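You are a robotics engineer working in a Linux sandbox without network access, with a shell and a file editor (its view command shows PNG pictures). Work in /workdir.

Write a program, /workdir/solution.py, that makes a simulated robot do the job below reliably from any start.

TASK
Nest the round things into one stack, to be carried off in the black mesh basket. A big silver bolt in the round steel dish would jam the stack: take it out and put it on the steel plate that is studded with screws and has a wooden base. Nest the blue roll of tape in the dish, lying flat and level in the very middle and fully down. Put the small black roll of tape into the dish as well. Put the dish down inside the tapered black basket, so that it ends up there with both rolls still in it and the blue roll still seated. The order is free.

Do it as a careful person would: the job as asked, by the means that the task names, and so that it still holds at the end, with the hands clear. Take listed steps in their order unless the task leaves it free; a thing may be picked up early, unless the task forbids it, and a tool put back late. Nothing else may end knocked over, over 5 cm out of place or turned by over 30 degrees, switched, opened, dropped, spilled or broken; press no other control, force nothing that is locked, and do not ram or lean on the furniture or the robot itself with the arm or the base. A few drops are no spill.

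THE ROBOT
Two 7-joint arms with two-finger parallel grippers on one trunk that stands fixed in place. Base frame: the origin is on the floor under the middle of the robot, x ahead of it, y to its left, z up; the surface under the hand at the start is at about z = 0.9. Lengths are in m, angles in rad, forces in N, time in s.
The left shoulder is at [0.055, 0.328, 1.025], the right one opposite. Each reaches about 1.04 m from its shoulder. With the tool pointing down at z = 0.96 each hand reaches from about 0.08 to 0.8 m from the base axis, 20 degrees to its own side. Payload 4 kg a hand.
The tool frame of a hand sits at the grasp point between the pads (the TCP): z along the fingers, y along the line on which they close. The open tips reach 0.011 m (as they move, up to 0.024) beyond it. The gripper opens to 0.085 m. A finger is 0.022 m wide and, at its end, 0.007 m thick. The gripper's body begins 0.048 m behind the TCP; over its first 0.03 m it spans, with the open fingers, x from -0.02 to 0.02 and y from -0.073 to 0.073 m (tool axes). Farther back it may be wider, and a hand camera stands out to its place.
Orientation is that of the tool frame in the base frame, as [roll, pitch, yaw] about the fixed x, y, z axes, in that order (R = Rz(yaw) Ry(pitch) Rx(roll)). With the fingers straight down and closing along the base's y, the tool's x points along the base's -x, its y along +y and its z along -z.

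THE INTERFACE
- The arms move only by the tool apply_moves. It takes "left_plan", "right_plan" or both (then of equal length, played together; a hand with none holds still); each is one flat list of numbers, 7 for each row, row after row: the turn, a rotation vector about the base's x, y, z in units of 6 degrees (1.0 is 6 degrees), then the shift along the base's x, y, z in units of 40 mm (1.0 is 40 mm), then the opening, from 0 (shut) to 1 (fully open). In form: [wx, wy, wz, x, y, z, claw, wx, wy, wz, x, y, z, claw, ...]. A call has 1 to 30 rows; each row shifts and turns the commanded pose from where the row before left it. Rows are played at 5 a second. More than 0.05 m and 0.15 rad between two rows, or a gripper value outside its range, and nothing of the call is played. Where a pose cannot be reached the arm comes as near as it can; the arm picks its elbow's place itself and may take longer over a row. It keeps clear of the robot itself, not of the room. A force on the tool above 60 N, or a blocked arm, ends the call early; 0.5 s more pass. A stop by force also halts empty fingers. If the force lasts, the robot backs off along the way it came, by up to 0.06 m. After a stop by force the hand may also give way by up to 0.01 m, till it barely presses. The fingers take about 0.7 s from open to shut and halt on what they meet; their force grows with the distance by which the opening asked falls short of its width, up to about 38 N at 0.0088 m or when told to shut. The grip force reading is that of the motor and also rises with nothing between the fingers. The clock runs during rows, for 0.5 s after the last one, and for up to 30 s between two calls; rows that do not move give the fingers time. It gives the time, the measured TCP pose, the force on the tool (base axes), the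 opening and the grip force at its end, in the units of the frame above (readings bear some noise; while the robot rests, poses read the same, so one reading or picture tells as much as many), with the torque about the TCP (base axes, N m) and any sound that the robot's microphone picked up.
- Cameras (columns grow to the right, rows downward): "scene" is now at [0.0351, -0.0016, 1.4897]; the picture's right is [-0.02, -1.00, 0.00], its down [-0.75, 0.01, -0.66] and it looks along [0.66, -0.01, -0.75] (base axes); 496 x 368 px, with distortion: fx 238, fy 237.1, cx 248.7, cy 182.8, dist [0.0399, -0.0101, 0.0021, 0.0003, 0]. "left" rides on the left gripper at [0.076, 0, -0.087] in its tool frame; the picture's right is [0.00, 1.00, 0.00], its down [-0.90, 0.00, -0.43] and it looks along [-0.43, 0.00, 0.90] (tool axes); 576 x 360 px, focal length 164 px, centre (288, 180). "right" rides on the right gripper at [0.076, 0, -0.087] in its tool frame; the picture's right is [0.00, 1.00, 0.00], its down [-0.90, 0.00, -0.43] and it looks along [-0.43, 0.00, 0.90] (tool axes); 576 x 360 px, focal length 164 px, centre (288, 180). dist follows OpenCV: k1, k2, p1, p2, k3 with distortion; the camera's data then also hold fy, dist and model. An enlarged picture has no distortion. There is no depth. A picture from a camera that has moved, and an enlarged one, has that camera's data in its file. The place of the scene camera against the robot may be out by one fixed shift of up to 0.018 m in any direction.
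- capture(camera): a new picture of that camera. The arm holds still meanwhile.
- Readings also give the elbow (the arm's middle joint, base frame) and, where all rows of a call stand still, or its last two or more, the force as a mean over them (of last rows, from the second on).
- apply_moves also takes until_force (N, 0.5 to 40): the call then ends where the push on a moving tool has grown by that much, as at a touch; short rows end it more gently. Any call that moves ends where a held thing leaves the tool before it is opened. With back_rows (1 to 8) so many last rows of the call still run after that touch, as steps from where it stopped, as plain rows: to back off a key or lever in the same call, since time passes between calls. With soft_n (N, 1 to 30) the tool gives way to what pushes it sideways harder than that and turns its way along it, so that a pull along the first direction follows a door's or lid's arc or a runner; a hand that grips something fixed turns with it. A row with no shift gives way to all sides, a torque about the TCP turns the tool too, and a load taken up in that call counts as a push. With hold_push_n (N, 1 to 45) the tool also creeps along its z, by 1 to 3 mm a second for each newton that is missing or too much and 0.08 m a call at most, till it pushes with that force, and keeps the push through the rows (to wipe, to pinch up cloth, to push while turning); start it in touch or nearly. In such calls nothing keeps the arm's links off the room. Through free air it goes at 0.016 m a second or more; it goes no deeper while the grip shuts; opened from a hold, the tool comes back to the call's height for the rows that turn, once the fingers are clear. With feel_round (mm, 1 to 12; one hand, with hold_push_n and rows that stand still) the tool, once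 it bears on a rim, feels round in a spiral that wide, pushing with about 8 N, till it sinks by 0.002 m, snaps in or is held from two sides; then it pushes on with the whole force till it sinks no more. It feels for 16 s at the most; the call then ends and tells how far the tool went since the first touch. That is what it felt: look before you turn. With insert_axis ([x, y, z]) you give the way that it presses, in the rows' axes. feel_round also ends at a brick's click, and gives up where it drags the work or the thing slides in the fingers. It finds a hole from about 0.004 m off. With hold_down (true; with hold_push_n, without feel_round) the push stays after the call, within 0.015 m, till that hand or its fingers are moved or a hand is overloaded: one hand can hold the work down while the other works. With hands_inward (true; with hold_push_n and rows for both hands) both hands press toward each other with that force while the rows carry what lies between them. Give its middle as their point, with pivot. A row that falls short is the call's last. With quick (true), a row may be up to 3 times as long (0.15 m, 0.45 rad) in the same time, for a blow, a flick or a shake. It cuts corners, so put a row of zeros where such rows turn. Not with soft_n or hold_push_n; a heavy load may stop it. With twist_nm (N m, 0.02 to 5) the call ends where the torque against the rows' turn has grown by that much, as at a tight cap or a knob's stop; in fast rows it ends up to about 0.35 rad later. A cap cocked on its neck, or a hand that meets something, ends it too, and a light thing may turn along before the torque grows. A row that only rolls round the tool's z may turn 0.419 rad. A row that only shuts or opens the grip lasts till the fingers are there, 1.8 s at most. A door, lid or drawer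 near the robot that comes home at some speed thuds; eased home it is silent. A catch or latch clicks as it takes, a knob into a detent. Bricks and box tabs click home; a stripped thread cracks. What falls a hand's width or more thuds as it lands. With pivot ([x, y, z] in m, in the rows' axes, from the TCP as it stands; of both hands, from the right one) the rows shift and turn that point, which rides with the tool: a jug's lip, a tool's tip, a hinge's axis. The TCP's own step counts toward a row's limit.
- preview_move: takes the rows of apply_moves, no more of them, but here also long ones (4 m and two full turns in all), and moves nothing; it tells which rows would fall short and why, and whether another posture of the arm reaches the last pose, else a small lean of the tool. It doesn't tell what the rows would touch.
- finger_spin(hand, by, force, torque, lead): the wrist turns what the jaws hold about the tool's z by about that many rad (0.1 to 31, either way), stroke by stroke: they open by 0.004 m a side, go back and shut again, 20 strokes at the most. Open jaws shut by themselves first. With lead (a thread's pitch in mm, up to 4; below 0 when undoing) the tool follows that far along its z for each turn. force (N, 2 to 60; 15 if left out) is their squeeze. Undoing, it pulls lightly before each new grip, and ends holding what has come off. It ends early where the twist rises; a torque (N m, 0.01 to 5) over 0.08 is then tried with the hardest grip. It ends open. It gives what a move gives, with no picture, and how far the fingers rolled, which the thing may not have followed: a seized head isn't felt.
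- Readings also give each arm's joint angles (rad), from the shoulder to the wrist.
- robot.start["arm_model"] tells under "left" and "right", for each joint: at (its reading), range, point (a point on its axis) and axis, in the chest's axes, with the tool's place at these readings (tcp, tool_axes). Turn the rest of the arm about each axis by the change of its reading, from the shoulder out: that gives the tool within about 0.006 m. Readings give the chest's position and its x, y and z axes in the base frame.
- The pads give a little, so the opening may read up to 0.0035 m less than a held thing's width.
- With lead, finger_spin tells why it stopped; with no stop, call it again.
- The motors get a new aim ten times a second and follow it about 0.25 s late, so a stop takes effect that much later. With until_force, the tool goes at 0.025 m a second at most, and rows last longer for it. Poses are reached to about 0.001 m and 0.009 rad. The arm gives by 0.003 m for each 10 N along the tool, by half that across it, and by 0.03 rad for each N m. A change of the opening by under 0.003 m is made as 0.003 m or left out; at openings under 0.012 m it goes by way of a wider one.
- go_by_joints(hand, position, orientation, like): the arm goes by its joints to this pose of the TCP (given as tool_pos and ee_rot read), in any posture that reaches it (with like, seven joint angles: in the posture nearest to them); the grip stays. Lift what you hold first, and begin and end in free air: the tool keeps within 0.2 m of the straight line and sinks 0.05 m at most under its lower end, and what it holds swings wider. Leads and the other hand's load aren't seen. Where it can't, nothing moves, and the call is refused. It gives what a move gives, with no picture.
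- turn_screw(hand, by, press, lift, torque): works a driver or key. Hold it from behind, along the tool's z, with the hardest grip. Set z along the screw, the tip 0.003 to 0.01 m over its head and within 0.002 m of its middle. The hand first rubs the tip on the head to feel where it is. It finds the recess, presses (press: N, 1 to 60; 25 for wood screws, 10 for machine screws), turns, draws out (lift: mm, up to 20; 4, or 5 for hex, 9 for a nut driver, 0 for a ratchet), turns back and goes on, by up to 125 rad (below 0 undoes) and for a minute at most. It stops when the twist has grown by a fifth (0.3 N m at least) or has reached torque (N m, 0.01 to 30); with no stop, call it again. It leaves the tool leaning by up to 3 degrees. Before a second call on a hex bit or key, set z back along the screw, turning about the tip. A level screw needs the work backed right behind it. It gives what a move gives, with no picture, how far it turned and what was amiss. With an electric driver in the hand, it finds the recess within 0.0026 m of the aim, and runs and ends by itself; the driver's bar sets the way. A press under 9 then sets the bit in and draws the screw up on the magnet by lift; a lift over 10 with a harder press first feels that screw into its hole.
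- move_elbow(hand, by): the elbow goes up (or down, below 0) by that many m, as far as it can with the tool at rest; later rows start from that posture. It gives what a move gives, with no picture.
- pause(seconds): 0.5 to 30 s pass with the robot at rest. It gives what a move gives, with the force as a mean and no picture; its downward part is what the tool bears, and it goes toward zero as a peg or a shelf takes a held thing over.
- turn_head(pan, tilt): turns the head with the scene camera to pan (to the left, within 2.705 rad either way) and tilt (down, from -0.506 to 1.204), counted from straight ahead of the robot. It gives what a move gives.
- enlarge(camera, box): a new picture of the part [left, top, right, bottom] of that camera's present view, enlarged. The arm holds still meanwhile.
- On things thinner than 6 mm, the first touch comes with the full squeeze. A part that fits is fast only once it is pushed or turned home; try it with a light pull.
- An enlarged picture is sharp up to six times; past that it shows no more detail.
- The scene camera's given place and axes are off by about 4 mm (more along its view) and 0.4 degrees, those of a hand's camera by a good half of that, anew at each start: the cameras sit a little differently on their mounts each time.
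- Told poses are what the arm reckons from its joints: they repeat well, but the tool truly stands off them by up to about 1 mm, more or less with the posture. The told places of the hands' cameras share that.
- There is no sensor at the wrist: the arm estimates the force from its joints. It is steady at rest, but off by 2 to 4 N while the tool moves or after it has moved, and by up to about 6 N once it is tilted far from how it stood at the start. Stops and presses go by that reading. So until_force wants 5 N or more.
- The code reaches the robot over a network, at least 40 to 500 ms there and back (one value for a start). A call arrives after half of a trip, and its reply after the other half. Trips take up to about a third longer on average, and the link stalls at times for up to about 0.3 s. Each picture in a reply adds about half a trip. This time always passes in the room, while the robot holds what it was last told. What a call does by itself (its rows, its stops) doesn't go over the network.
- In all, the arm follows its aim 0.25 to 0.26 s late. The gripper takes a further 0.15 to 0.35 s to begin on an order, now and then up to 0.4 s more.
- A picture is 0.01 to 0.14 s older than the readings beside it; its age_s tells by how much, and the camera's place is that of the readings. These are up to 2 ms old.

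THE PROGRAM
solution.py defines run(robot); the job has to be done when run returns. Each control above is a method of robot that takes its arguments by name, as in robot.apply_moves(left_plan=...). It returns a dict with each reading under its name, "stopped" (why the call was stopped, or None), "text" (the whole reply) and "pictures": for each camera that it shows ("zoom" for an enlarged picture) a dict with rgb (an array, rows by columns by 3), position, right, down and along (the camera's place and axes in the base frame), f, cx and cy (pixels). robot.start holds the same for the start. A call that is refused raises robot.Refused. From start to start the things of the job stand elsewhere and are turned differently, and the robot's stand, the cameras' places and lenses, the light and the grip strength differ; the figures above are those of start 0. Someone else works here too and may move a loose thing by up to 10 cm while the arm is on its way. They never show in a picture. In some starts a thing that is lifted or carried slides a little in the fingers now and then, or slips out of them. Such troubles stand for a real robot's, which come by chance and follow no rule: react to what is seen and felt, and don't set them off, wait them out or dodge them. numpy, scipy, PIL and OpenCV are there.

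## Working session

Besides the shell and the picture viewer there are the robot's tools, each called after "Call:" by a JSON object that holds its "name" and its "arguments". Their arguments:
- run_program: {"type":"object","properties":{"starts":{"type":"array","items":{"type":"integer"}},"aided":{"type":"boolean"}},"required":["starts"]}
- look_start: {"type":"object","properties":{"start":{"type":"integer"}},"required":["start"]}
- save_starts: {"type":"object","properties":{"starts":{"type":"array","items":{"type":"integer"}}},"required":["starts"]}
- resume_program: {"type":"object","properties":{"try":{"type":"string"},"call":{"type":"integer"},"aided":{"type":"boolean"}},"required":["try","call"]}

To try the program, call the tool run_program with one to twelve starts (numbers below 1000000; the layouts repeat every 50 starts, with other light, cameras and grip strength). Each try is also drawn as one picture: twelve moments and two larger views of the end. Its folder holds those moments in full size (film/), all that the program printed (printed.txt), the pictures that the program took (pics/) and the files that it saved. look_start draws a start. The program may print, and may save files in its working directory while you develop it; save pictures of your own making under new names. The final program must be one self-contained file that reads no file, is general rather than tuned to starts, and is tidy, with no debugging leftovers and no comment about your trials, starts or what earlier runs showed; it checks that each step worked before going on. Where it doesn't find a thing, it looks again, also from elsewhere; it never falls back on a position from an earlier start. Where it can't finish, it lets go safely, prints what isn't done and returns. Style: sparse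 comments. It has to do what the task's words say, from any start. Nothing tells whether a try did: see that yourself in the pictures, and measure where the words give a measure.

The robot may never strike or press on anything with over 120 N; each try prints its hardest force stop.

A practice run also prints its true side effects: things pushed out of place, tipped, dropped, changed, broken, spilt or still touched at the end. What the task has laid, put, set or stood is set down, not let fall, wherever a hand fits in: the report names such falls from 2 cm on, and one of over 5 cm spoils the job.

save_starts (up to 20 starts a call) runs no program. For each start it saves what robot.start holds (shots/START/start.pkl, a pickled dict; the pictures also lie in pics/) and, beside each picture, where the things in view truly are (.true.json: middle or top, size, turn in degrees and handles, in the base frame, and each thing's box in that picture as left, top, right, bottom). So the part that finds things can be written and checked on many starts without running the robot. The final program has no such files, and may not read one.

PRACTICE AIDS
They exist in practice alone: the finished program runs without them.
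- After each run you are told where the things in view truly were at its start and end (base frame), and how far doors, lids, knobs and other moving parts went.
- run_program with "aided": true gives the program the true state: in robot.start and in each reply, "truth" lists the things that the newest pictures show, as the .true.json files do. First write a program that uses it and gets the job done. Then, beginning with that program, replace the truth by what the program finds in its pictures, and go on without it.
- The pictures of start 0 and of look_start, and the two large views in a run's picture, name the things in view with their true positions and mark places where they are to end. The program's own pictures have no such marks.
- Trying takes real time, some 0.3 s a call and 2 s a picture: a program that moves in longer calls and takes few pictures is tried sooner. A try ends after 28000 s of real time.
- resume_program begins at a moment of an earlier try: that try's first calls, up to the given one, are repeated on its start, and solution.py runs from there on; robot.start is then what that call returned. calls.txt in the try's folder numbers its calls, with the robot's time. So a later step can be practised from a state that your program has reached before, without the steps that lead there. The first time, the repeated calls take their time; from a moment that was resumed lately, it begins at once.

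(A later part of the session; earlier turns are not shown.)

```bash
cd /workdir; cat > tab.py <<'E'
import json,pickle,glob,os
names=["ten millimetre bolt","steel test plate","masking tape","steel parts dish","insulating tape","waste paper basket"]
S=sorted(int(d) for d in os.listdir('shots'))
def load(s):
    T={}
    for c in ['scene','left','right']:
        for t in json.load(open(f'shots/{s}/pics/000_{c}.true.json'))['things']: T.setdefault(t['name'],t)
    return T
if __name__=='__main__':
  for n in names:
    print(n)
    for s in S:
        t=load(s).get(n)
        if t: print('  ',s,t['centre'],t['size'],t['yaw'],t['tilt'],t['foot_top_z'])
        else: print('  ',s,None)
  for s in S:
    st=pickle.load(open(f'shots/{s}/start.pkl','rb'))
    print(s,st['left_tool_pos'],st['right_tool_pos'],st['head pan, tilt'],st['pictures']['scene']['position'],st['pictures']['scene']['f'],st['pictures']['left']['f'],st['chest position'])
E
python3 tab.py
```

```text
ten millimetre bolt
   0 [0.63, 0.14, 0.923] [0.058, 0.02, 0.017] 90.0 0 [0.914, 0.931]
   1 [0.68, 0.09, 0.923] [0.058, 0.02, 0.017] 90.0 0 [0.914, 0.931]
   2 [0.63, 0.09, 0.923] [0.058, 0.02, 0.017] 90.0 0 [0.914, 0.931]
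   3 [0.63, 0.09, 0.923] [0.058, 0.02, 0.017] 90.0 0 [0.914, 0.931]
   4 [0.63, 0.04, 0.923] [0.058, 0.02, 0.017] 90.0 0 [0.914, 0.931]
   5 [0.63, 0.09, 0.923] [0.058, 0.02, 0.017] 90.0 0 [0.914, 0.931]
   6 [0.63, 0.09, 0.923] [0.058, 0.02, 0.017] 90.0 0 [0.914, 0.931]
   7 [0.63, 0.09, 0.923] [0.058, 0.02, 0.017] 90.0 0 [0.914, 0.931]
   8 [0.63, 0.09, 0.923] [0.058, 0.02, 0.017] 90.0 0 [0.914, 0.931]
   9 [0.63, 0.09, 0.923] [0.058, 0.02, 0.017] 90.0 0 [0.914, 0.931]
   10 [0.63, 0.04, 0.923] [0.058, 0.02, 0.017] 90.0 0 [0.914, 0.931]
   11 [0.63, 0.14, 0.923] [0.058, 0.02, 0.017] 90.0 0 [0.914, 0.931]
   12 [0.63, 0.04, 0.923] [0.058, 0.02, 0.017] 90.0 0 [0.914, 0.931]
   13 [0.68, 0.04, 0.923] [0.058, 0.02, 0.017] 90.0 0 [0.914, 0.931]
   14 [0.63, 0.09, 0.923] [0.058, 0.02, 0.017] 90.0 0 [0.914, 0.931]
   15 [0.68, 0.09, 0.923] [0.058, 0.02, 0.017] 90.0 0 [0.914, 0.931]
   16 [0.63, 0.09, 0.923] [0.058, 0.02, 0.017] 90.0 0 [0.914, 0.931]
   17 [0.63, 0.14, 0.923] [0.058, 0.02, 0.017] 90.0 0 [0.914, 0.931]
   18 [0.63, 0.09, 0.923] [0.058, 0.02, 0.017] 90.0 0 [0.914, 0.931]
   19 [0.63, 0.04, 0.923] [0.058, 0.02, 0.017] 90.0 0 [0.914, 0.931]
   20 [0.63, 0.04, 0.923] [0.058, 0.02, 0.017] 90.0 0 [0.914, 0.931]
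   21 [0.63, 0.14, 0.923] [0.058, 0.02, 0.017] 90.0 0 [0.914, 0.931]
   22 [0.63, 0.04, 0.923] [0.058, 0.02, 0.017] 90.0 0 [0.914, 0.931]
   23 [0.63, 0.09, 0.923] [0.058, 0.02, 0.017] 90.0 0 [0.914, 0.931]
   24 [0.63, 0.09, 0.923] [0.058, 0.02, 0.017] 90.0 0 [0.914, 0.931]
   25 [0.63, 0.09, 0.923] [0.058, 0.02, 0.017] 90.0 0 [0.914, 0.931]
   26 [0.63, 0.09, 0.923] [0.058, 0.02, 0.017] 90.0 0 [0.914, 0.931]
   27 [0.68, 0.04, 0.923] [0.058, 0.02, 0.017] 90.0 0 [0.914, 0.931]
   28 [0.63, 0.04, 0.923] [0.058, 0.02, 0.017] 90.0 0 [0.914, 0.931]
   29 [0.63, 0.09, 0.923] [0.058, 0.02, 0.017] 90.0 0 [0.914, 0.931]
   30 [0.63, 0.04, 0.923] [0.058, 0.02, 0.017] 90.0 0 [0.914, 0.931]
   31 [0.63, 0.14, 0.923] [0.058, 0.02, 0.017] 90.0 0 [0.914, 0.931]
   32 [0.68, 0.09, 0.923] [0.058, 0.02, 0.017] 90.0 0 [0.914, 0.931]
   33 [0.63, 0.09, 0.923] [0.058, 0.02, 0.017] 90.0 0 [0.914, 0.931]
   34 [0.63, 0.14, 0.923] [0.058, 0.02, 0.017] 90.0 0 [0.914, 0.931]
   35 [0.63, 0.04, 0.923] [0.058, 0.02, 0.017] 90.0 0 [0.914, 0.931]
   36 [0.68, 0.14, 0.923] [0.058, 0.02, 0.017] 90.0 0 [0.914, 0.931]
   37 [0.68, 0.04, 0.923] [0.058, 0.02, 0.017] 90.0 0 [0.914, 0.931]
   38 [0.68, 0.09, 0.923] [0.058, 0.02, 0.017] 90.0 0 [0.914, 0.931]
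   39 [0.63, 0.04, 0.923] [0.058, 0.02, 0.017] 90.0 0 [0.914, 0.931]
steel test plate
   0 [0.261, 0.236, 0.916] [0.22, 0.13, 0.033] 74.0 0 [0.9, 0.933]
   1 [0.362, 0.078, 0.916] [0.22, 0.13, 0.033] -87.0 0 [0.9, 0.933]
   2 [0.236, 0.102, 0.916] [0.22, 0.13, 0.033] -46.0 0 [0.9, 0.933]
   3 [0.287, 0.099, 0.916] [0.22, 0.13, 0.033] 83.0 0 [0.9, 0.933]
   4 [0.246, 0.051, 0.916] [0.22, 0.13, 0.033] 8.0 0 [0.9, 0.933]
   5 [0.409, 0.2, 0.916] [0.22, 0.13, 0.033] 28.0 0 [0.9, 0.933]
   6 [0.272, 0.132, 0.916] [0.22, 0.13, 0.033] 176.0 0 [0.9, 0.933]
   7 [0.223, 0.138, 0.916] [0.22, 0.13, 0.033] 107.0 0 [0.9, 0.933]
   8 [0.23, 0.037, 0.916] [0.22, 0.13, 0.033] 86.0 0 [0.9, 0.933]
   9 [0.249, 0.096, 0.916] [0.22, 0.13, 0.033] 156.0 0 [0.9, 0.933]
   10 [0.303, 0.194, 0.916] [0.22, 0.13, 0.033] 172.0 0 [0.9, 0.933]
   11 [0.438, 0.253, 0.916] [0.22, 0.13, 0.033] 85.0 0 [0.9, 0.933]
   12 [0.198, -0.003, 0.916] [0.22, 0.13, 0.033] -90.0 0 [0.9, 0.933]
   13 [0.351, 0.162, 0.916] [0.22, 0.13, 0.033] 7.0 0 [0.9, 0.933]
   14 [0.255, 0.073, 0.916] [0.22, 0.13, 0.033] 173.0 0 [0.9, 0.933]
   15 [0.25, 0.086, 0.916] [0.22, 0.13, 0.033] 91.0 0 [0.9, 0.933]
   16 [0.227, 0.151, 0.916] [0.22, 0.13, 0.033] -63.0 0 [0.9, 0.933]
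   17 [0.388, 0.261, 0.916] [0.22, 0.13, 0.033] -84.0 0 [0.9, 0.933]
   18 [0.292, 0.065, 0.916] [0.22, 0.13, 0.033] -68.0 0 [0.9, 0.933]
   19 [0.266, 0.003, 0.916] [0.22, 0.13, 0.033] -42.0 0 [0.9, 0.933]
   20 [0.226, 0.061, 0.916] [0.22, 0.13, 0.033] -86.0 0 [0.9, 0.933]
   21 [0.266, 0.232, 0.916] [0.22, 0.13, 0.033] -26.0 0 [0.9, 0.933]
   22 [0.264, 0.051, 0.916] [0.22, 0.13, 0.033] -144.0 0 [0.9, 0.933]
   23 [0.236, 0.201, 0.916] [0.22, 0.13, 0.033] 34.0 0 [0.9, 0.933]
   24 [0.248, 0.085, 0.916] [0.22, 0.13, 0.033] 74.0 0 [0.9, 0.933]
   25 [0.26, 0.119, 0.916] [0.22, 0.13, 0.033] 123.0 0 [0.9, 0.933]
   26 [0.238, 0.202, 0.916] [0.22, 0.13, 0.033] 169.0 0 [0.9, 0.933]
   27 [0.323, 0.061, 0.916] [0.22, 0.13, 0.033] -55.0 0 [0.9, 0.933]
   28 [0.272, 0.047, 0.916] [0.22, 0.13, 0.033] -171.0 0 [0.9, 0.933]
   29 [0.299, 0.105, 0.916] [0.22, 0.13, 0.033] -93.0 0 [0.9, 0.933]
   30 [0.223, 0.13, 0.916] [0.22, 0.13, 0.033] -64.0 0 [0.9, 0.933]
   31 [0.232, 0.244, 0.916] [0.22, 0.13, 0.033] 167.0 0 [0.9, 0.933]
   32 [0.445, 0.201, 0.916] [0.22, 0.13, 0.033] -113.0 0 [0.9, 0.933]
   33 [0.281, 0.053, 0.916] [0.22, 0.13, 0.033] -120.0 0 [0.9, 0.933]
   34 [0.308, 0.204, 0.916] [0.22, 0.13, 0.033] -179.0 0 [0.9, 0.933]
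   35 [0.262, 0.076, 0.916] [0.22, 0.13, 0.033] -78.0 0 [0.9, 0.933]
   36 [0.35, 0.261, 0.916] [0.22, 0.13, 0.033] 13.0 0 [0.9, 0.933]
   37 [0.348, 0.058, 0.916] [0.22, 0.13, 0.033] 106.0 0 [0.9, 0.933]
   38 [0.275, 0.197, 0.916] [0.22, 0.13, 0.033] 74.0 0 [0.9, 0.933]
   39 [0.244, 0.181, 0.916] [0.22, 0.13, 0.033] 5.0 0 [0.9, 0.933]
masking tape
   0 [0.775, 0.204, 0.912] [0.112, 0.112, 0.025] 178.0 0 [0.9, 0.925]
   1 [0.865, 0.221, 0.912] [0.112, 0.112, 0.025] -59.0 0 [0.9, 0.925]
   2 [0.849, 0.221, 0.912] [0.112, 0.112, 0.025] 165.0 0 [0.9, 0.925]
   3 [0.822, 0.303, 0.912] [0.112, 0.112, 0.025] -85.0 0 [0.9, 0.925]
   4 [0.778, 0.292, 0.912] [0.112, 0.112, 0.025] 102.0 0 [0.9, 0.925]
   5 [0.837, 0.192, 0.912] [0.112, 0.112, 0.025] 33.0 0 [0.9, 0.925]
   6 [0.651, 0.292, 0.912] [0.112, 0.112, 0.025] -43.0 0 [0.9, 0.925]
   7 [0.804, 0.306, 0.912] [0.112, 0.112, 0.025] -58.0 0 [0.9, 0.925]
   8 [0.67, 0.334, 0.912] [0.112, 0.112, 0.025] -113.0 0 [0.9, 0.925]
   9 [0.704, 0.356, 0.912] [0.112, 0.112, 0.025] 3.0 0 [0.9, 0.925]
   10 [0.799, 0.191, 0.912] [0.112, 0.112, 0.025] 116.0 0 [0.9, 0.925]
   11 [0.816, 0.234, 0.912] [0.112, 0.112, 0.025] 162.0 0 [0.9, 0.925]
   12 [0.8, 0.236, 0.912] [0.112, 0.112, 0.025] -8.0 0 [0.9, 0.925]
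   13 [0.841, 0.254, 0.912] [0.112, 0.112, 0.025] -101.0 0 [0.9, 0.925]
   14 [0.835, 0.338, 0.912] [0.112, 0.112, 0.025] 33.0 0 [0.9, 0.925]
   15 [0.889, 0.026, 0.912] [0.112, 0.112, 0.025] -157.0 0 [0.9, 0.925]
   16 [0.825, 0.145, 0.912] [0.112, 0.112, 0.025] 54.0 0 [0.9, 0.925]
   17 [0.814, 0.405, 0.912] [0.112, 0.112, 0.025] -160.0 0 [0.9, 0.925]
   18 [0.853, 0.21, 0.912] [0.112, 0.112, 0.025] 11.0 0 [0.9, 0.925]
   19 [0.752, 0.246, 0.912] [0.112, 0.112, 0.025] -70.0 0 [0.9, 0.925]
   20 [0.801, 0.149, 0.912] [0.112, 0.112, 0.025] -124.0 0 [0.9, 0.925]
   21 [0.822, 0.381, 0.912] [0.112, 0.112, 0.025] -140.0 0 [0.9, 0.925]
   22 [0.831, 0.281, 0.912] [0.112, 0.112, 0.025] 24.0 0 [0.9, 0.925]
   23 [0.72, 0.307, 0.912] [0.112, 0.112, 0.025] -179.0 0 [0.9, 0.925]
   24 [0.681, 0.256, 0.912] [0.112, 0.112, 0.025] -18.0 0 [0.9, 0.925]
   25 [0.765, 0.382, 0.912] [0.112, 0.112, 0.025] -102.0 0 [0.9, 0.925]
   26 [0.846, 0.388, 0.912] [0.112, 0.112, 0.025] -7.0 0 [0.9, 0.925]
   27 [0.868, 0.274, 0.912] [0.112, 0.112, 0.025] -70.0 0 [0.9, 0.925]
   28 [0.728, 0.286, 0.912] [0.112, 0.112, 0.025] -21.0 0 [0.9, 0.925]
   29 [0.794, 0.244, 0.912] [0.112, 0.112, 0.025] 68.0 0 [0.9, 0.925]
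   30 [0.811, 0.234, 0.912] [0.112, 0.112, 0.025] -23.0 0 [0.9, 0.925]
   31 [0.823, 0.177, 0.912] [0.112, 0.112, 0.025] 164.0 0 [0.9, 0.925]
   32 [0.831, 0.123, 0.912] [0.112, 0.112, 0.025] -9.0 0 [0.9, 0.925]
   33 [0.788, 0.312, 0.912] [0.112, 0.112, 0.025] -135.0 0 [0.9, 0.925]
   34 [0.827, 0.181, 0.912] [0.112, 0.112, 0.025] -79.0 0 [0.9, 0.925]
   35 [0.768, 0.234, 0.912] [0.112, 0.112, 0.025] 178.0 0 [0.9, 0.925]
   36 [0.756, 0.38, 0.912] [0.112, 0.112, 0.025] -129.0 0 [0.9, 0.925]
   37 [0.812, 0.234, 0.912] [0.112, 0.112, 0.025] 68.0 0 [0.9, 0.925]
   38 [0.795, 0.305, 0.912] [0.112, 0.112, 0.025] -102.0 0 [0.9, 0.925]
   39 [0.745, 0.196, 0.912] [0.112, 0.112, 0.025] 91.0 0 [0.9, 0.925]
steel parts dish
   0 [0.63, 0.14, 0.921] [0.15, 0.146, 0.042] 90.0 0 [0.9, 0.942]
   1 [0.68, 0.09, 0.921] [0.15, 0.146, 0.042] 90.0 0 [0.9, 0.942]
   2 [0.63, 0.09, 0.921] [0.15, 0.146, 0.042] 90.0 0 [0.9, 0.942]
   3 [0.63, 0.09, 0.921] [0.15, 0.146, 0.042] 90.0 0 [0.9, 0.942]
   4 [0.63, 0.04, 0.921] [0.15, 0.146, 0.042] 90.0 0 [0.9, 0.942]
   5 [0.63, 0.09, 0.921] [0.15, 0.146, 0.042] 90.0 0 [0.9, 0.942]
   6 [0.63, 0.09, 0.921] [0.15, 0.146, 0.042] 90.0 0 [0.9, 0.942]
   7 [0.63, 0.09, 0.921] [0.15, 0.146, 0.042] 90.0 0 [0.9, 0.942]
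   8 [0.63, 0.09, 0.921] [0.15, 0.146, 0.042] 90.0 0 [0.9, 0.942]
   9 [0.63, 0.09, 0.921] [0.15, 0.146, 0.042] 90.0 0 [0.9, 0.942]
   10 [0.63, 0.04, 0.921] [0.15, 0.146, 0.042] 90.0 0 [0.9, 0.942]
   11 [0.63, 0.14, 0.921] [0.15, 0.146, 0.042] 90.0 0 [0.9, 0.942]
   12 [0.63, 0.04, 0.921] [0.15, 0.146, 0.042] 90.0 0 [0.9, 0.942]
   13 [0.68, 0.04, 0.921] [0.15, 0.146, 0.042] 90.0 0 [0.9, 0.942]
   14 [0.63, 0.09, 0.921] [0.15, 0.146, 0.042] 90.0 0 [0.9, 0.942]
   15 [0.68, 0.09, 0.921] [0.15, 0.146, 0.042] 90.0 0 [0.9, 0.942]
   16 [0.63, 0.09, 0.921] [0.15, 0.146, 0.042] 90.0 0 [0.9, 0.942]
   17 [0.63, 0.14, 0.921] [0.15, 0.146, 0.042] 90.0 0 [0.9, 0.942]
   18 [0.63, 0.09, 0.921] [0.15, 0.146, 0.042] 90.0 0 [0.9, 0.942]
   19 [0.63, 0.04, 0.921] [0.15, 0.146, 0.042] 90.0 0 [0.9, 0.942]
   20 [0.63, 0.04, 0.921] [0.15, 0.146, 0.042] 90.0 0 [0.9, 0.942]
   21 [0.63, 0.14, 0.921] [0.15, 0.146, 0.042] 90.0 0 [0.9, 0.942]
   22 [0.63, 0.04, 0.921] [0.15, 0.146, 0.042] 90.0 0 [0.9, 0.942]
   23 [0.63, 0.09, 0.921] [0.15, 0.146, 0.042] 90.0 0 [0.9, 0.942]
   24 [0.63, 0.09, 0.921] [0.15, 0.146, 0.042] 90.0 0 [0.9, 0.942]
   25 [0.63, 0.09, 0.921] [0.15, 0.146, 0.042] 90.0 0 [0.9, 0.942]
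   26 [0.63, 0.09, 0.921] [0.15, 0.146, 0.042] 90.0 0 [0.9, 0.942]
   27 [0.68, 0.04, 0.921] [0.15, 0.146, 0.042] 90.0 0 [0.9, 0.942]
   28 [0.63, 0.04, 0.921] [0.15, 0.146, 0.042] 90.0 0 [0.9, 0.942]
   29 [0.63, 0.09, 0.921] [0.15, 0.146, 0.042] 90.0 0 [0.9, 0.942]
   30 [0.63, 0.04, 0.921] [0.15, 0.146, 0.042] 90.0 0 [0.9, 0.942]
   31 [0.63, 0.14, 0.921] [0.15, 0.146, 0.042] 90.0 0 [0.9, 0.942]
   32 [0.68, 0.09, 0.921] [0.15, 0.146, 0.042] 90.0 0 [0.9, 0.942]
   33 [0.63, 0.09, 0.921] [0.15, 0.146, 0.042] 90.0 0 [0.9, 0.942]
   34 [0.63, 0.14, 0.921] [0.15, 0.146, 0.042] 90.0 0 [0.9, 0.942]
   35 [0.63, 0.04, 0.921] [0.15, 0.146, 0.042] 90.0 0 [0.9, 0.942]
   36 [0.68, 0.14, 0.921] [0.15, 0.146, 0.042] 90.0 0 [0.9, 0.942]
   37 [0.68, 0.04, 0.921] [0.15, 0.146, 0.042] 90.0 0 [0.9, 0.942]
   38 [0.68, 0.09, 0.921] [0.15, 0.146, 0.042] 90.0 0 [0.9, 0.942]
   39 [0.63, 0.04, 0.921] [0.15, 0.146, 0.042] 90.0 0 [0.9, 0.942]
insulating tape
   0 [0.781, -0.004, 0.909] [0.062, 0.062, 0.019] 37.0 0 [0.9, 0.919]
   1 [0.851, 0.002, 0.909] [0.062, 0.062, 0.019] -126.0 0 [0.9, 0.919]
   2 [0.868, 0.002, 0.909] [0.062, 0.062, 0.019] 52.0 0 [0.9, 0.919]
   3 [0.835, 0.078, 0.909] [0.062, 0.062, 0.019] 15.0 0 [0.9, 0.919]
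   4 [0.772, 0.113, 0.909] [0.062, 0.062, 0.019] -67.0 0 [0.9, 0.919]
   5 [0.771, -0.016, 0.909] [0.062, 0.062, 0.019] -103.0 0 [0.9, 0.919]
   6 [0.816, -0.076, 0.909] [0.062, 0.062, 0.019] -106.0 0 [0.9, 0.919]
   7 [0.856, -0.1, 0.909] [0.062, 0.062, 0.019] -144.0 0 [0.9, 0.919]
   8 [0.86, 0.165, 0.909] [0.062, 0.062, 0.019] 35.0 0 [0.9, 0.919]
   9 [0.85, -0.033, 0.909] [0.062, 0.062, 0.019] 156.0 0 [0.9, 0.919]
   10 [0.825, -0.024, 0.909] [0.062, 0.062, 0.019] -118.0 0 [0.9, 0.919]
   11 [0.835, 0.096, 0.909] [0.062, 0.062, 0.019] -83.0 0 [0.9, 0.919]
   12 [0.811, -0.167, 0.909] [0.062, 0.062, 0.019] 166.0 0 [0.9, 0.919]
   13 [0.838, -0.03, 0.909] [0.062, 0.062, 0.019] 80.0 0 [0.9, 0.919]
   14 [0.837, 0.177, 0.909] [0.062, 0.062, 0.019] -150.0 0 [0.9, 0.919]
   15 [0.874, -0.222, 0.909] [0.062, 0.062, 0.019] 111.0 0 [0.9, 0.919]
   16 [0.82, -0.105, 0.909] [0.062, 0.062, 0.019] -96.0 0 [0.9, 0.919]
   17 [0.81, 0.064, 0.909] [0.062, 0.062, 0.019] 103.0 0 [0.9, 0.919]
   18 [0.868, -0.031, 0.909] [0.062, 0.062, 0.019] -38.0 0 [0.9, 0.919]
   19 [0.83, -0.199, 0.909] [0.062, 0.062, 0.019] 18.0 0 [0.9, 0.919]
   20 [0.815, -0.088, 0.909] [0.062, 0.062, 0.019] -174.0 0 [0.9, 0.919]
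   21 [0.868, 0.006, 0.909] [0.062, 0.062, 0.019] -31.0 0 [0.9, 0.919]
   22 [0.76, 0.126, 0.909] [0.062, 0.062, 0.019] 109.0 0 [0.9, 0.919]
   23 [0.863, -0.064, 0.909] [0.062, 0.062, 0.019] 100.0 0 [0.9, 0.919]
   24 [0.846, -0.107, 0.909] [0.062, 0.062, 0.019] 30.0 0 [0.9, 0.919]
   25 [0.845, -0.055, 0.909] [0.062, 0.062, 0.019] 121.0 0 [0.9, 0.919]
   26 [0.845, 0.158, 0.909] [0.062, 0.062, 0.019] 149.0 0 [0.9, 0.919]
   27 [0.869, -0.276, 0.909] [0.062, 0.062, 0.019] 53.0 0 [0.9, 0.919]
   28 [0.867, -0.035, 0.909] [0.062, 0.062, 0.019] 163.0 0 [0.9, 0.919]
   29 [0.771, 0.05, 0.909] [0.062, 0.062, 0.019] 2.0 0 [0.9, 0.919]
   30 [0.809, -0.022, 0.909] [0.062, 0.062, 0.019] 84.0 0 [0.9, 0.919]
   31 [0.814, 0.026, 0.909] [0.062, 0.062, 0.019] -97.0 0 [0.9, 0.919]
   32 [0.906, 0.003, 0.909] [0.062, 0.062, 0.019] -92.0 0 [0.9, 0.919]
   33 [0.793, 0.146, 0.909] [0.062, 0.062, 0.019] 12.0 0 [0.9, 0.919]
   34 [0.783, 0.036, 0.909] [0.062, 0.062, 0.019] -79.0 0 [0.9, 0.919]
   35 [0.839, 0.072, 0.909] [0.062, 0.062, 0.019] -12.0 0 [0.9, 0.919]
   36 [0.818, 0.11, 0.909] [0.062, 0.062, 0.019] 92.0 0 [0.9, 0.919]
   37 [0.908, -0.023, 0.909] [0.062, 0.062, 0.019] -148.0 0 [0.9, 0.919]
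   38 [0.828, 0.132, 0.909] [0.062, 0.062, 0.019] 105.0 0 [0.9, 0.919]
   39 [0.821, -0.046, 0.909] [0.062, 0.062, 0.019] -180.0 0 [0.9, 0.919]
waste paper basket
   0 [0.634, -0.221, 1.045] [0.26, 0.26, 0.29] -13.0 0 [0.9, 1.19]
   1 [0.673, -0.226, 1.045] [0.26, 0.26, 0.29] -175.0 0 [0.9, 1.19]
   2 [0.627, -0.345, 1.045] [0.26, 0.26, 0.29] 166.0 0 [0.9, 1.19]
   3 [0.616, -0.271, 1.045] [0.26, 0.26, 0.29] -99.0 0 [0.9, 1.19]
   4 [0.63, -0.25, 1.045] [0.26, 0.26, 0.29] 90.0 0 [0.9, 1.19]
   5 [0.632, -0.25, 1.045] [0.26, 0.26, 0.29] 110.0 0 [0.9, 1.19]
   6 [0.637, -0.283, 1.045] [0.26, 0.26, 0.29] -79.0 0 [0.9, 1.19]
   7 [0.636, -0.227, 1.045] [0.26, 0.26, 0.29] -85.0 0 [0.9, 1.19]
   8 [0.63, -0.2, 1.045] [0.26, 0.26, 0.29] 90.0 0 [0.9, 1.19]
   9 [0.63, -0.2, 1.045] [0.26, 0.26, 0.29] 90.0 0 [0.9, 1.19]
   10 [0.629, -0.345, 1.045] [0.26, 0.26, 0.29] 12.0 0 [0.9, 1.19]
   11 [0.633, -0.102, 1.045] [0.26, 0.26, 0.29] -175.0 0 [0.9, 1.19]
   12 [0.616, -0.32, 1.045] [0.26, 0.26, 0.29] 173.0 0 [0.9, 1.19]
   13 [0.695, -0.341, 1.045] [0.26, 0.26, 0.29] -178.0 0 [0.9, 1.19]
   14 [0.635, -0.175, 1.045] [0.26, 0.26, 0.29] 3.0 0 [0.9, 1.19]
   15 [0.68, -0.2, 1.045] [0.26, 0.26, 0.29] 90.0 0 [0.9, 1.19]
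   16 [0.628, -0.156, 1.045] [0.26, 0.26, 0.29] -175.0 0 [0.9, 1.19]
   17 [0.63, -0.15, 1.045] [0.26, 0.26, 0.29] 90.0 0 [0.9, 1.19]
   18 [0.644, -0.174, 1.045] [0.26, 0.26, 0.29] 9.0 0 [0.9, 1.19]
   19 [0.619, -0.231, 1.045] [0.26, 0.26, 0.29] 84.0 0 [0.9, 1.19]
   20 [0.626, -0.314, 1.045] [0.26, 0.26, 0.29] -11.0 0 [0.9, 1.19]
   21 [0.635, -0.254, 1.045] [0.26, 0.26, 0.29] 160.0 0 [0.9, 1.19]
   22 [0.642, -0.299, 1.045] [0.26, 0.26, 0.29] -66.0 0 [0.9, 1.19]
   23 [0.63, -0.2, 1.045] [0.26, 0.26, 0.29] 90.0 0 [0.9, 1.19]
   24 [0.628, -0.327, 1.045] [0.26, 0.26, 0.29] -101.0 0 [0.9, 1.19]
   25 [0.637, -0.209, 1.045] [0.26, 0.26, 0.29] -100.0 0 [0.9, 1.19]
   26 [0.633, -0.274, 1.045] [0.26, 0.26, 0.29] -3.0 0 [0.9, 1.19]
   27 [0.662, -0.298, 1.045] [0.26, 0.26, 0.29] 89.0 0 [0.9, 1.19]
   28 [0.636, -0.328, 1.045] [0.26, 0.26, 0.29] -95.0 0 [0.9, 1.19]
   29 [0.63, -0.2, 1.045] [0.26, 0.26, 0.29] 90.0 0 [0.9, 1.19]
   30 [0.63, -0.295, 1.045] [0.26, 0.26, 0.29] 71.0 0 [0.9, 1.19]
   31 [0.645, -0.171, 1.045] [0.26, 0.26, 0.29] 7.0 0 [0.9, 1.19]
   32 [0.693, -0.24, 1.045] [0.26, 0.26, 0.29] 5.0 0 [0.9, 1.19]
   33 [0.627, -0.222, 1.045] [0.26, 0.26, 0.29] 107.0 0 [0.9, 1.19]
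   34 [0.63, -0.15, 1.045] [0.26, 0.26, 0.29] 90.0 0 [0.9, 1.19]
   35 [0.637, -0.311, 1.045] [0.26, 0.26, 0.29] 18.0 0 [0.9, 1.19]
   36 [0.687, -0.263, 1.045] [0.26, 0.26, 0.29] -156.0 0 [0.9, 1.19]
   37 [0.648, -0.304, 1.045] [0.26, 0.26, 0.29] 2.0 0 [0.9, 1.19]
   38 [0.681, -0.149, 1.045] [0.26, 0.26, 0.29] -173.0 0 [0.9, 1.19]
   39 [0.63, -0.25, 1.045] [0.26, 0.26, 0.29] 90.0 0 [0.9, 1.19]
0 [0.3738, 0.3346, 1.13] [0.3738, -0.3351, 1.1292] [-0.017, 0.845] [ 0.0351 -0.0016  1.4897] 238.0 164.3 [-0.0, -0.0, 1.0249]
1 [0.3741, 0.3351, 1.1291] [0.3736, -0.3357, 1.1292] [-0.042, 0.819] [ 0.0368 -0.0038  1.4922] 204.5 164.3 [-0.0001, -0.0001, 1.0247]
2 [0.3735, 0.3352, 1.1294] [0.3741, -0.3353, 1.13] [-0.166, 0.887] [ 0.0311 -0.0147  1.4859] 207.6 164.3 [-0.0001, 0.0002, 1.0248]
3 [0.3737, 0.3351, 1.1294] [0.3737, -0.3349, 1.1293] [-0.183, 0.86] [ 0.0327 -0.0164  1.4882] 192.4 164.3 [-0.0, -0.0001, 1.0247]
4 [0.374, 0.3353, 1.1293] [0.3736, -0.3353, 1.1291] [-0.18, 0.862] [ 0.0326 -0.0161  1.4881] 196.6 164.3 [0.0001, -0.0, 1.0249]
5 [0.3737, 0.3349, 1.1297] [0.3741, -0.3351, 1.1297] [-0.234, 0.812] [ 0.0348 -0.0216  1.4928] 193.5 164.3 [-0.0001, 0.0001, 1.0249]
6 [0.374, 0.3353, 1.1293] [0.3737, -0.3351, 1.1294] [-0.222, 0.88] [ 0.0307 -0.0196  1.4866] 217.2 164.3 [-0.0, 0.0001, 1.0249]
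7 [0.3741, 0.3353, 1.1295] [0.3739, -0.3352, 1.1294] [-0.087, 0.883] [ 0.0323 -0.0077  1.4862] 223.9 164.3 [-0.0001, 0.0001, 1.0247]
8 [0.3739, 0.3351, 1.1295] [0.3741, -0.3353, 1.1294] [-0.168, 0.857] [ 0.0332 -0.0151  1.4887] 182.5 164.3 [0.0001, -0.0, 1.0248]
9 [0.3736, 0.3353, 1.1294] [0.3742, -0.335, 1.1295] [-0.096, 0.89] [ 0.0318 -0.0084  1.4857] 239.0 164.3 [0.0002, -0.0, 1.0247]
10 [0.373, 0.3355, 1.129] [0.3739, -0.3355, 1.1295] [-0.159, 0.873] [ 0.0322 -0.0141  1.4872] 208.8 164.3 [-0.0, -0.0001, 1.0248]
11 [0.3738, 0.3354, 1.1297] [0.3732, -0.336, 1.1293] [0.038, 0.84] [0.0355 0.0036 1.4903] 191.8 164.3 [-0.0, -0.0002, 1.0248]
12 [0.3742, 0.335, 1.1295] [0.3736, -0.3353, 1.1291] [-0.218, 0.869] [ 0.0315 -0.0194  1.4875] 225.4 164.3 [-0.0001, -0.0002, 1.0247]
13 [0.3738, 0.3356, 1.1293] [0.3735, -0.3356, 1.1294] [-0.288, 0.764] [ 0.0362 -0.0274  1.4973] 202.9 164.3 [-0.0002, 0.0002, 1.0248]
14 [0.3736, 0.3353, 1.1297] [0.3739, -0.3351, 1.1292] [-0.089, 0.876] [ 0.0327 -0.008   1.4868] 233.9 164.3 [0.0001, 0.0, 1.0247]
15 [0.3746, 0.3359, 1.1293] [0.3737, -0.3362, 1.1293] [-0.002, 0.831] [ 3.6200e-02 -1.0000e-04  1.4911e+00] 231.5 164.3 [0.0, -0.0, 1.0247]
16 [0.3735, 0.3351, 1.1292] [0.3734, -0.3348, 1.1294] [0.087, 0.883] [0.0323 0.0077 1.4862] 192.0 164.3 [0.0, 0.0, 1.0248]
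17 [0.3741, 0.3355, 1.1297] [0.3739, -0.3357, 1.1292] [0.063, 0.787] [0.0386 0.006  1.495 ] 222.2 164.3 [-0.0, 0.0, 1.0248]
18 [0.3731, 0.3353, 1.1291] [0.3736, -0.335, 1.1295] [-0.131, 0.85] [ 0.0341 -0.0118  1.4892] 247.4 164.3 [0.0001, -0.0001, 1.0249]
19 [0.3735, 0.3363, 1.1288] [0.3732, -0.3343, 1.1297] [-0.094, 0.888] [ 0.0318 -0.0084  1.4857] 230.0 164.3 [0.0, -0.0001, 1.0248]
20 [0.374, 0.3353, 1.1291] [0.3735, -0.3355, 1.1293] [-0.147, 0.853] [ 0.0337 -0.0132  1.489 ] 202.4 164.3 [-0.0001, -0.0002, 1.0248]
21 [0.3738, 0.3353, 1.1297] [0.3739, -0.3357, 1.1293] [-0.077, 0.881] [ 0.0325 -0.0069  1.4865] 189.8 164.3 [0.0, 0.0, 1.025]
22 [0.3738, 0.3357, 1.1292] [0.3738, -0.3361, 1.1295] [-0.218, 0.864] [ 0.0319 -0.0195  1.4881] 219.0 164.3 [-0.0, 0.0002, 1.0247]
23 [0.3737, 0.3352, 1.1294] [0.374, -0.3355, 1.1296] [0.051, 0.894] [0.0318 0.0045 1.4853] 248.8 164.3 [0.0001, -0.0002, 1.0245]
24 [0.3741, 0.3353, 1.1298] [0.374, -0.3354, 1.1293] [-0.202, 0.871] [ 0.0317 -0.018   1.4874] 233.0 164.3 [-0.0001, 0.0001, 1.0248]
25 [0.3739, 0.3352, 1.1293] [0.3739, -0.3353, 1.1297] [-0.01, 0.887] [ 3.250e-02 -9.000e-04  1.486e+00] 226.8 164.3 [0.0, -0.0, 1.0248]
26 [0.3736, 0.3353, 1.1295] [0.3745, -0.3349, 1.1297] [-0.155, 0.906] [ 0.03   -0.0135  1.4842] 195.3 164.3 [0.0, -0.0, 1.0248]
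27 [0.3733, 0.3363, 1.1293] [0.3733, -0.3355, 1.1292] [-0.199, 0.799] [ 0.0363 -0.0186  1.4939] 189.9 164.3 [0.0001, -0.0, 1.0248]
28 [0.3738, 0.3355, 1.1294] [0.3734, -0.3358, 1.1295] [-0.169, 0.88] [ 0.0316 -0.0151  1.4866] 232.1 164.3 [-0.0, 0.0001, 1.0249]
29 [0.374, 0.335, 1.1295] [0.3735, -0.3356, 1.1293] [-0.208, 0.841] [ 0.0336 -0.0189  1.4901] 223.6 164.3 [-0.0, 0.0, 1.0248]
30 [0.3741, 0.3354, 1.1295] [0.3734, -0.3362, 1.13] [-0.155, 0.88] [ 0.0319 -0.0137  1.4866] 209.0 164.3 [-0.0, 0.0001, 1.0247]
31 [0.3738, 0.3351, 1.1295] [0.3735, -0.3361, 1.1293] [0.12, 0.869] [0.0329 0.0108 1.4875] 200.6 164.3 [0.0001, -0.0002, 1.0249]
32 [0.3737, 0.3358, 1.1302] [0.3738, -0.3355, 1.1298] [-0.08, 0.693] [ 0.0437 -0.0081  1.5042] 183.2 164.3 [-0.0, 0.0, 1.0249]
33 [0.3731, 0.3352, 1.1296] [0.3739, -0.3351, 1.1293] [-0.183, 0.833] [ 0.0345 -0.0167  1.4908] 208.6 164.3 [-0.0001, 0.0001, 1.0251]
34 [0.3738, 0.3354, 1.1297] [0.3741, -0.3358, 1.129] [-0.131, 0.867] [ 0.0329 -0.0117  1.4876] 211.2 164.3 [0.0, 0.0002, 1.0248]
35 [0.3736, 0.3354, 1.1292] [0.3733, -0.3353, 1.1294] [-0.213, 0.85] [ 0.0328 -0.0192  1.4892] 238.5 164.3 [-0.0, 0.0, 1.0248]
36 [0.3747, 0.3353, 1.1293] [0.3741, -0.3355, 1.129] [-0.038, 0.834] [ 0.0358 -0.0035  1.4907] 187.5 164.3 [0.0002, -0.0001, 1.0246]
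37 [0.374, 0.3354, 1.1294] [0.3735, -0.3359, 1.1292] [-0.248, 0.778] [ 0.0365 -0.0234  1.4959] 255.2 164.3 [0.0001, -0.0002, 1.0249]
38 [0.3735, 0.3354, 1.1296] [0.3738, -0.3357, 1.1298] [0.094, 0.833] [0.0356 0.0086 1.4909] 237.2 164.3 [-0.0001, -0.0002, 1.0249]
39 [0.3738, 0.3355, 1.1292] [0.3735, -0.3355, 1.1294] [-0.14, 0.885] [ 0.0317 -0.0123  1.4861] 213.8 164.3 [0.0001, 0.0, 1.0248]
```

```bash
cd /workdir; mkdir -p v; cat > mont.py <<'E'
import sys,cv2,numpy as np
def mont(files,cols,out,scale=1.0,labels=None):
    ims=[cv2.imread(f) if isinstance(f,str) else f for f in files]
    h=max(i.shape[0] for i in ims); w=max(i.shape[1] for i in ims)
    rows=(len(ims)+cols-1)//cols
    M=np.zeros((rows*h,cols*w,3),np.uint8)
    for k,i in enumerate(ims):
        i=i.copy()
        if labels: cv2.putText(i,str(labels[k]),(3,14),0,0.5,(0,255,0),1)
        M[k//cols*h:k//cols*h+i.shape[0],k%cols*w:k%cols*w+i.shape[1]]=i
    if scale!=1: M=cv2.resize(M,None,fx=scale,fy=scale,interpolation=cv2.INTER_CUBIC if scale>1 else cv2.INTER_AREA)
    cv2.imwrite(out,M)
if __name__=='__main__':
    fs=sys.argv[4:]
    mont(fs,int(sys.argv[2]),sys.argv[1],float(sys.argv[3]),[f.split('/')[-1][:-4] if 'shots' not in f else f.split('/')[1] for f in fs])
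E
python3 mont.py v/a.png 4 1 shots/{0..11}/pics/000_scene.png; python3 mont.py v/b.png 1 3 shots/0/pics/000_scene.png
```

```text
(no output)
```

View /workdir/v/a.png

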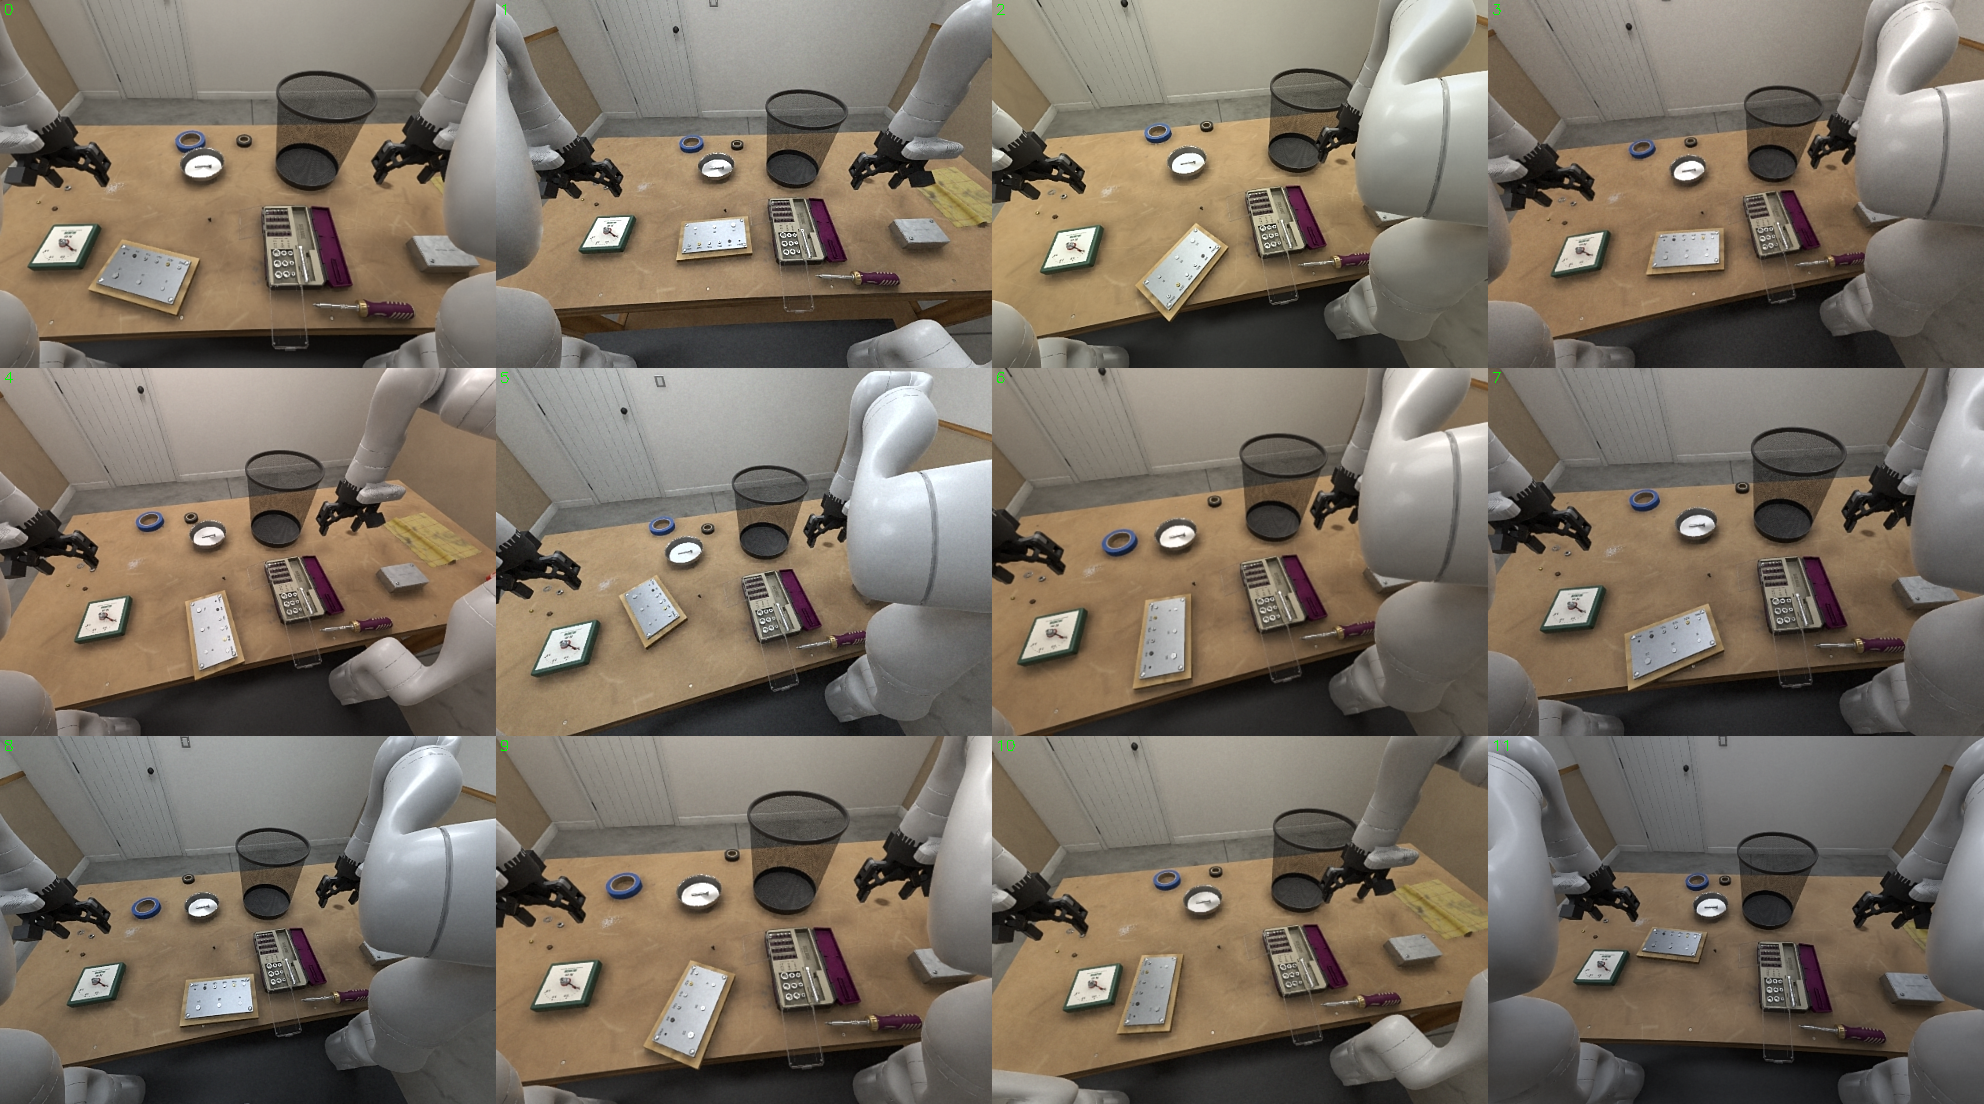

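View /workdir/v/b.png

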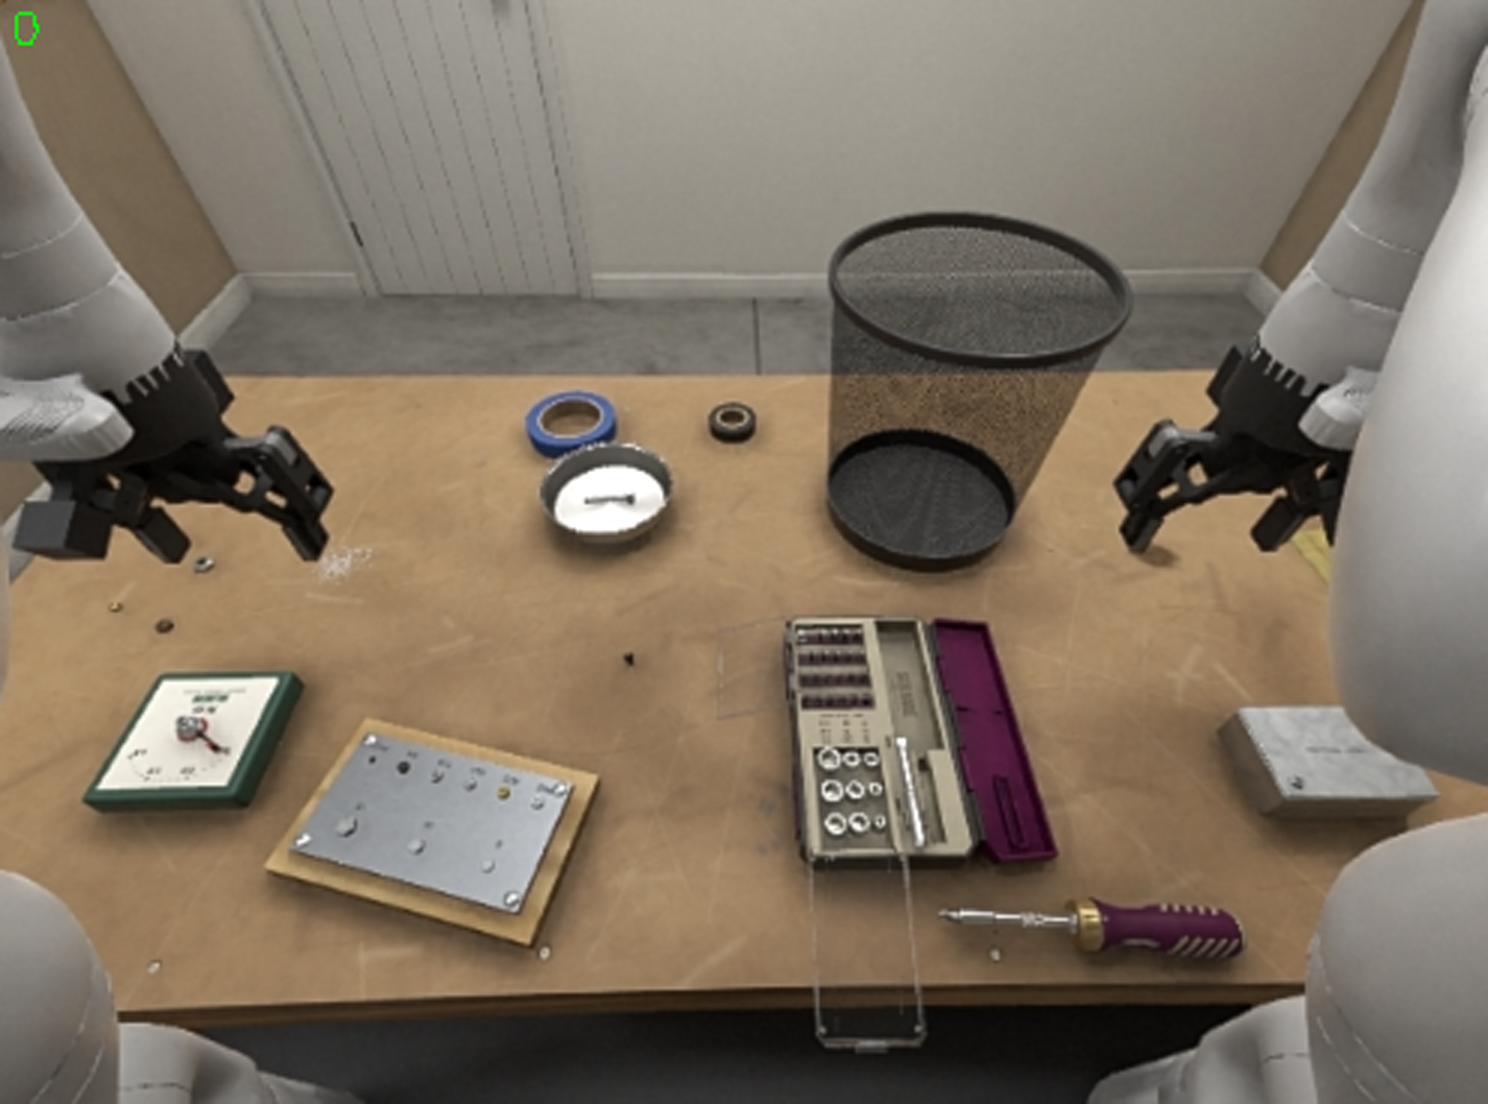

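```bash
cd /workdir; mkdir -p ex; cat > ex/lib0.py <<'E'
import numpy as np, cv2, pickle
from scipy.spatial.transform import Rotation as Rot
np.set_printoptions(precision=4,suppress=True,linewidth=160)
def unit(v):
    v=np.asarray(v,float); return v/np.linalg.norm(v)
def frame(z,y):
    z=unit(z); y=np.asarray(y,float); y=unit(y-z*(y@z)); return np.column_stack([np.cross(y,z),y,z])
class Bot:
    def __init__(s,robot):
        s.r=robot; s.last=robot.start
        s.grip={h:min(1,robot.start[h+'_opening']/0.085) for h in('left','right')}
    def pose(s,h):
        return np.array(s.last[h+'_tool_pos']),Rot.from_euler('xyz',s.last[h+'_ee_rot']).as_matrix()
    def rows(s,h,wps,step=0.04,astep=0.13):
        p,R=s.pose(h); rows=[]
        for q,Q in wps:
            q=np.asarray(q,float); Q=R if Q is None else Q
            w=Rot.from_matrix(Q@R.T).as_rotvec()
            n=int(max(1,np.ceil(np.linalg.norm(q-p)/step),np.ceil(np.linalg.norm(w)/astep)))
            rows+=[list(w/n/np.radians(6))+list((q-p)/n/0.04)+[s.grip[h]]]*n
            p,R=q,Q
        return rows
    def play(s,h,rows,**k):
        for i in range(0,len(rows),30):
            s.last=s.r.apply_moves(**{h+'_plan':[float(x) for r in rows[i:i+30] for x in r]},**k)
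            if s.last['stopped']: print('STOP',s.last['stopped']); break
        return s.last
    def go(s,h,p,R=None,step=0.04,astep=0.13,**k):
        return s.play(h,s.rows(h,[(p,R)],step,astep),**k)
    def jaw(s,h,w,n=4):
        s.grip[h]=float(np.clip(w/0.085,0,1)); return s.play(h,[[0]*6+[s.grip[h]]]*n)
    def show(s,h,tag=''):
        L=s.last; print(tag,'t',L['t'],'p',L[h+'_tool_pos'],'r',L[h+'_ee_rot'],'F',L[h+'_ft_force'],'T',L[h+'_torque'],'o',L[h+'_opening'],L[h+'_finger_force'],'el',L[h+'_elbow'],'q',L[h+'_joint angles'])
    def truth(s,name,L=None):
        L=L or s.last
        T=L['truth']; T=T['things'] if isinstance(T,dict) else T
        for t in T:
            if t['name']==name: return t
def project(c,P):
    d=np.asarray(P,float)-c['position']; z=d@c['along']; x=d@c['right']/z; y=d@c['down']/z
    if 'dist' in c and c['dist'] is not None:
        k1,k2,p1,p2,k3=c['dist']; r2=x*x+y*y; g=1+k1*r2+k2*r2**2+k3*r2**3
        x,y=x*g+2*p1*x*y+p2*(r2+2*x*x),y*g+p1*(r2+2*y*y)+2*p2*x*y
    return np.stack([c['cx']+c['f']*x,c['cy']+c.get('fy',c['f'])*y],-1)
E
cat > ex/e1.py <<'E'
def run(robot):
    b=Bot(robot); S=robot.start['pictures']['scene']
    print(type(robot.start['truth']))
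    def zoom(cam,c,P,hw):
        u,v=project(c,P); r=robot.enlarge(camera=cam,box=[int(u-hw),int(v-hw*.75),int(u+hw),int(v+hw*.75)]); 
        z=r['pictures']['zoom']; print({k:(v if k!='rgb' else v.shape) for k,v in z.items()}); return r
    r=zoom('scene',S,[.63,.14,.92],40); print(r['text']); print(list(r.keys()))
    zoom('scene',S,[.78,.1,.91],50)
    zoom('scene',S,[.261,.236,.92],70)
    zoom('scene',S,[.634,-.221,1.03],90)
    R0=frame([0,0,-1],[0,1,0])
    r=b.go('left',[.60,.14,1.08],R0); print(r['text']); print(list(r['pictures'].keys()))
    c=robot.capture(camera='left')['pictures']['left']
    zoom('left',c,[.63,.14,.92],90)
    b.jaw('left',0); b.show('left')
    robot.capture(camera='left')
    # side look
    R1=frame([1,0,-.25],[0,1,0]); R1=frame([0,-1,-.3],[-1,0,0])
    print(robot.preview_move(left_plan=[float(x) for r in b.rows('left',[([.6,.3,1.0],R1)]) for x in r][:210])['text'])
    b.go('left',[.6,.3,1.08],R0)
    b.go('left',[.6,.33,.98],frame([0,-1,-.8],[-1,0,0])); b.show('left')
    c=robot.capture(camera='left')['pictures']['left']
    print(c['position'])
    zoom('left',c,[.63,.14,.92],70)
E
cat ex/lib0.py ex/e1.py > solution.py
```

```text
(no output)
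```

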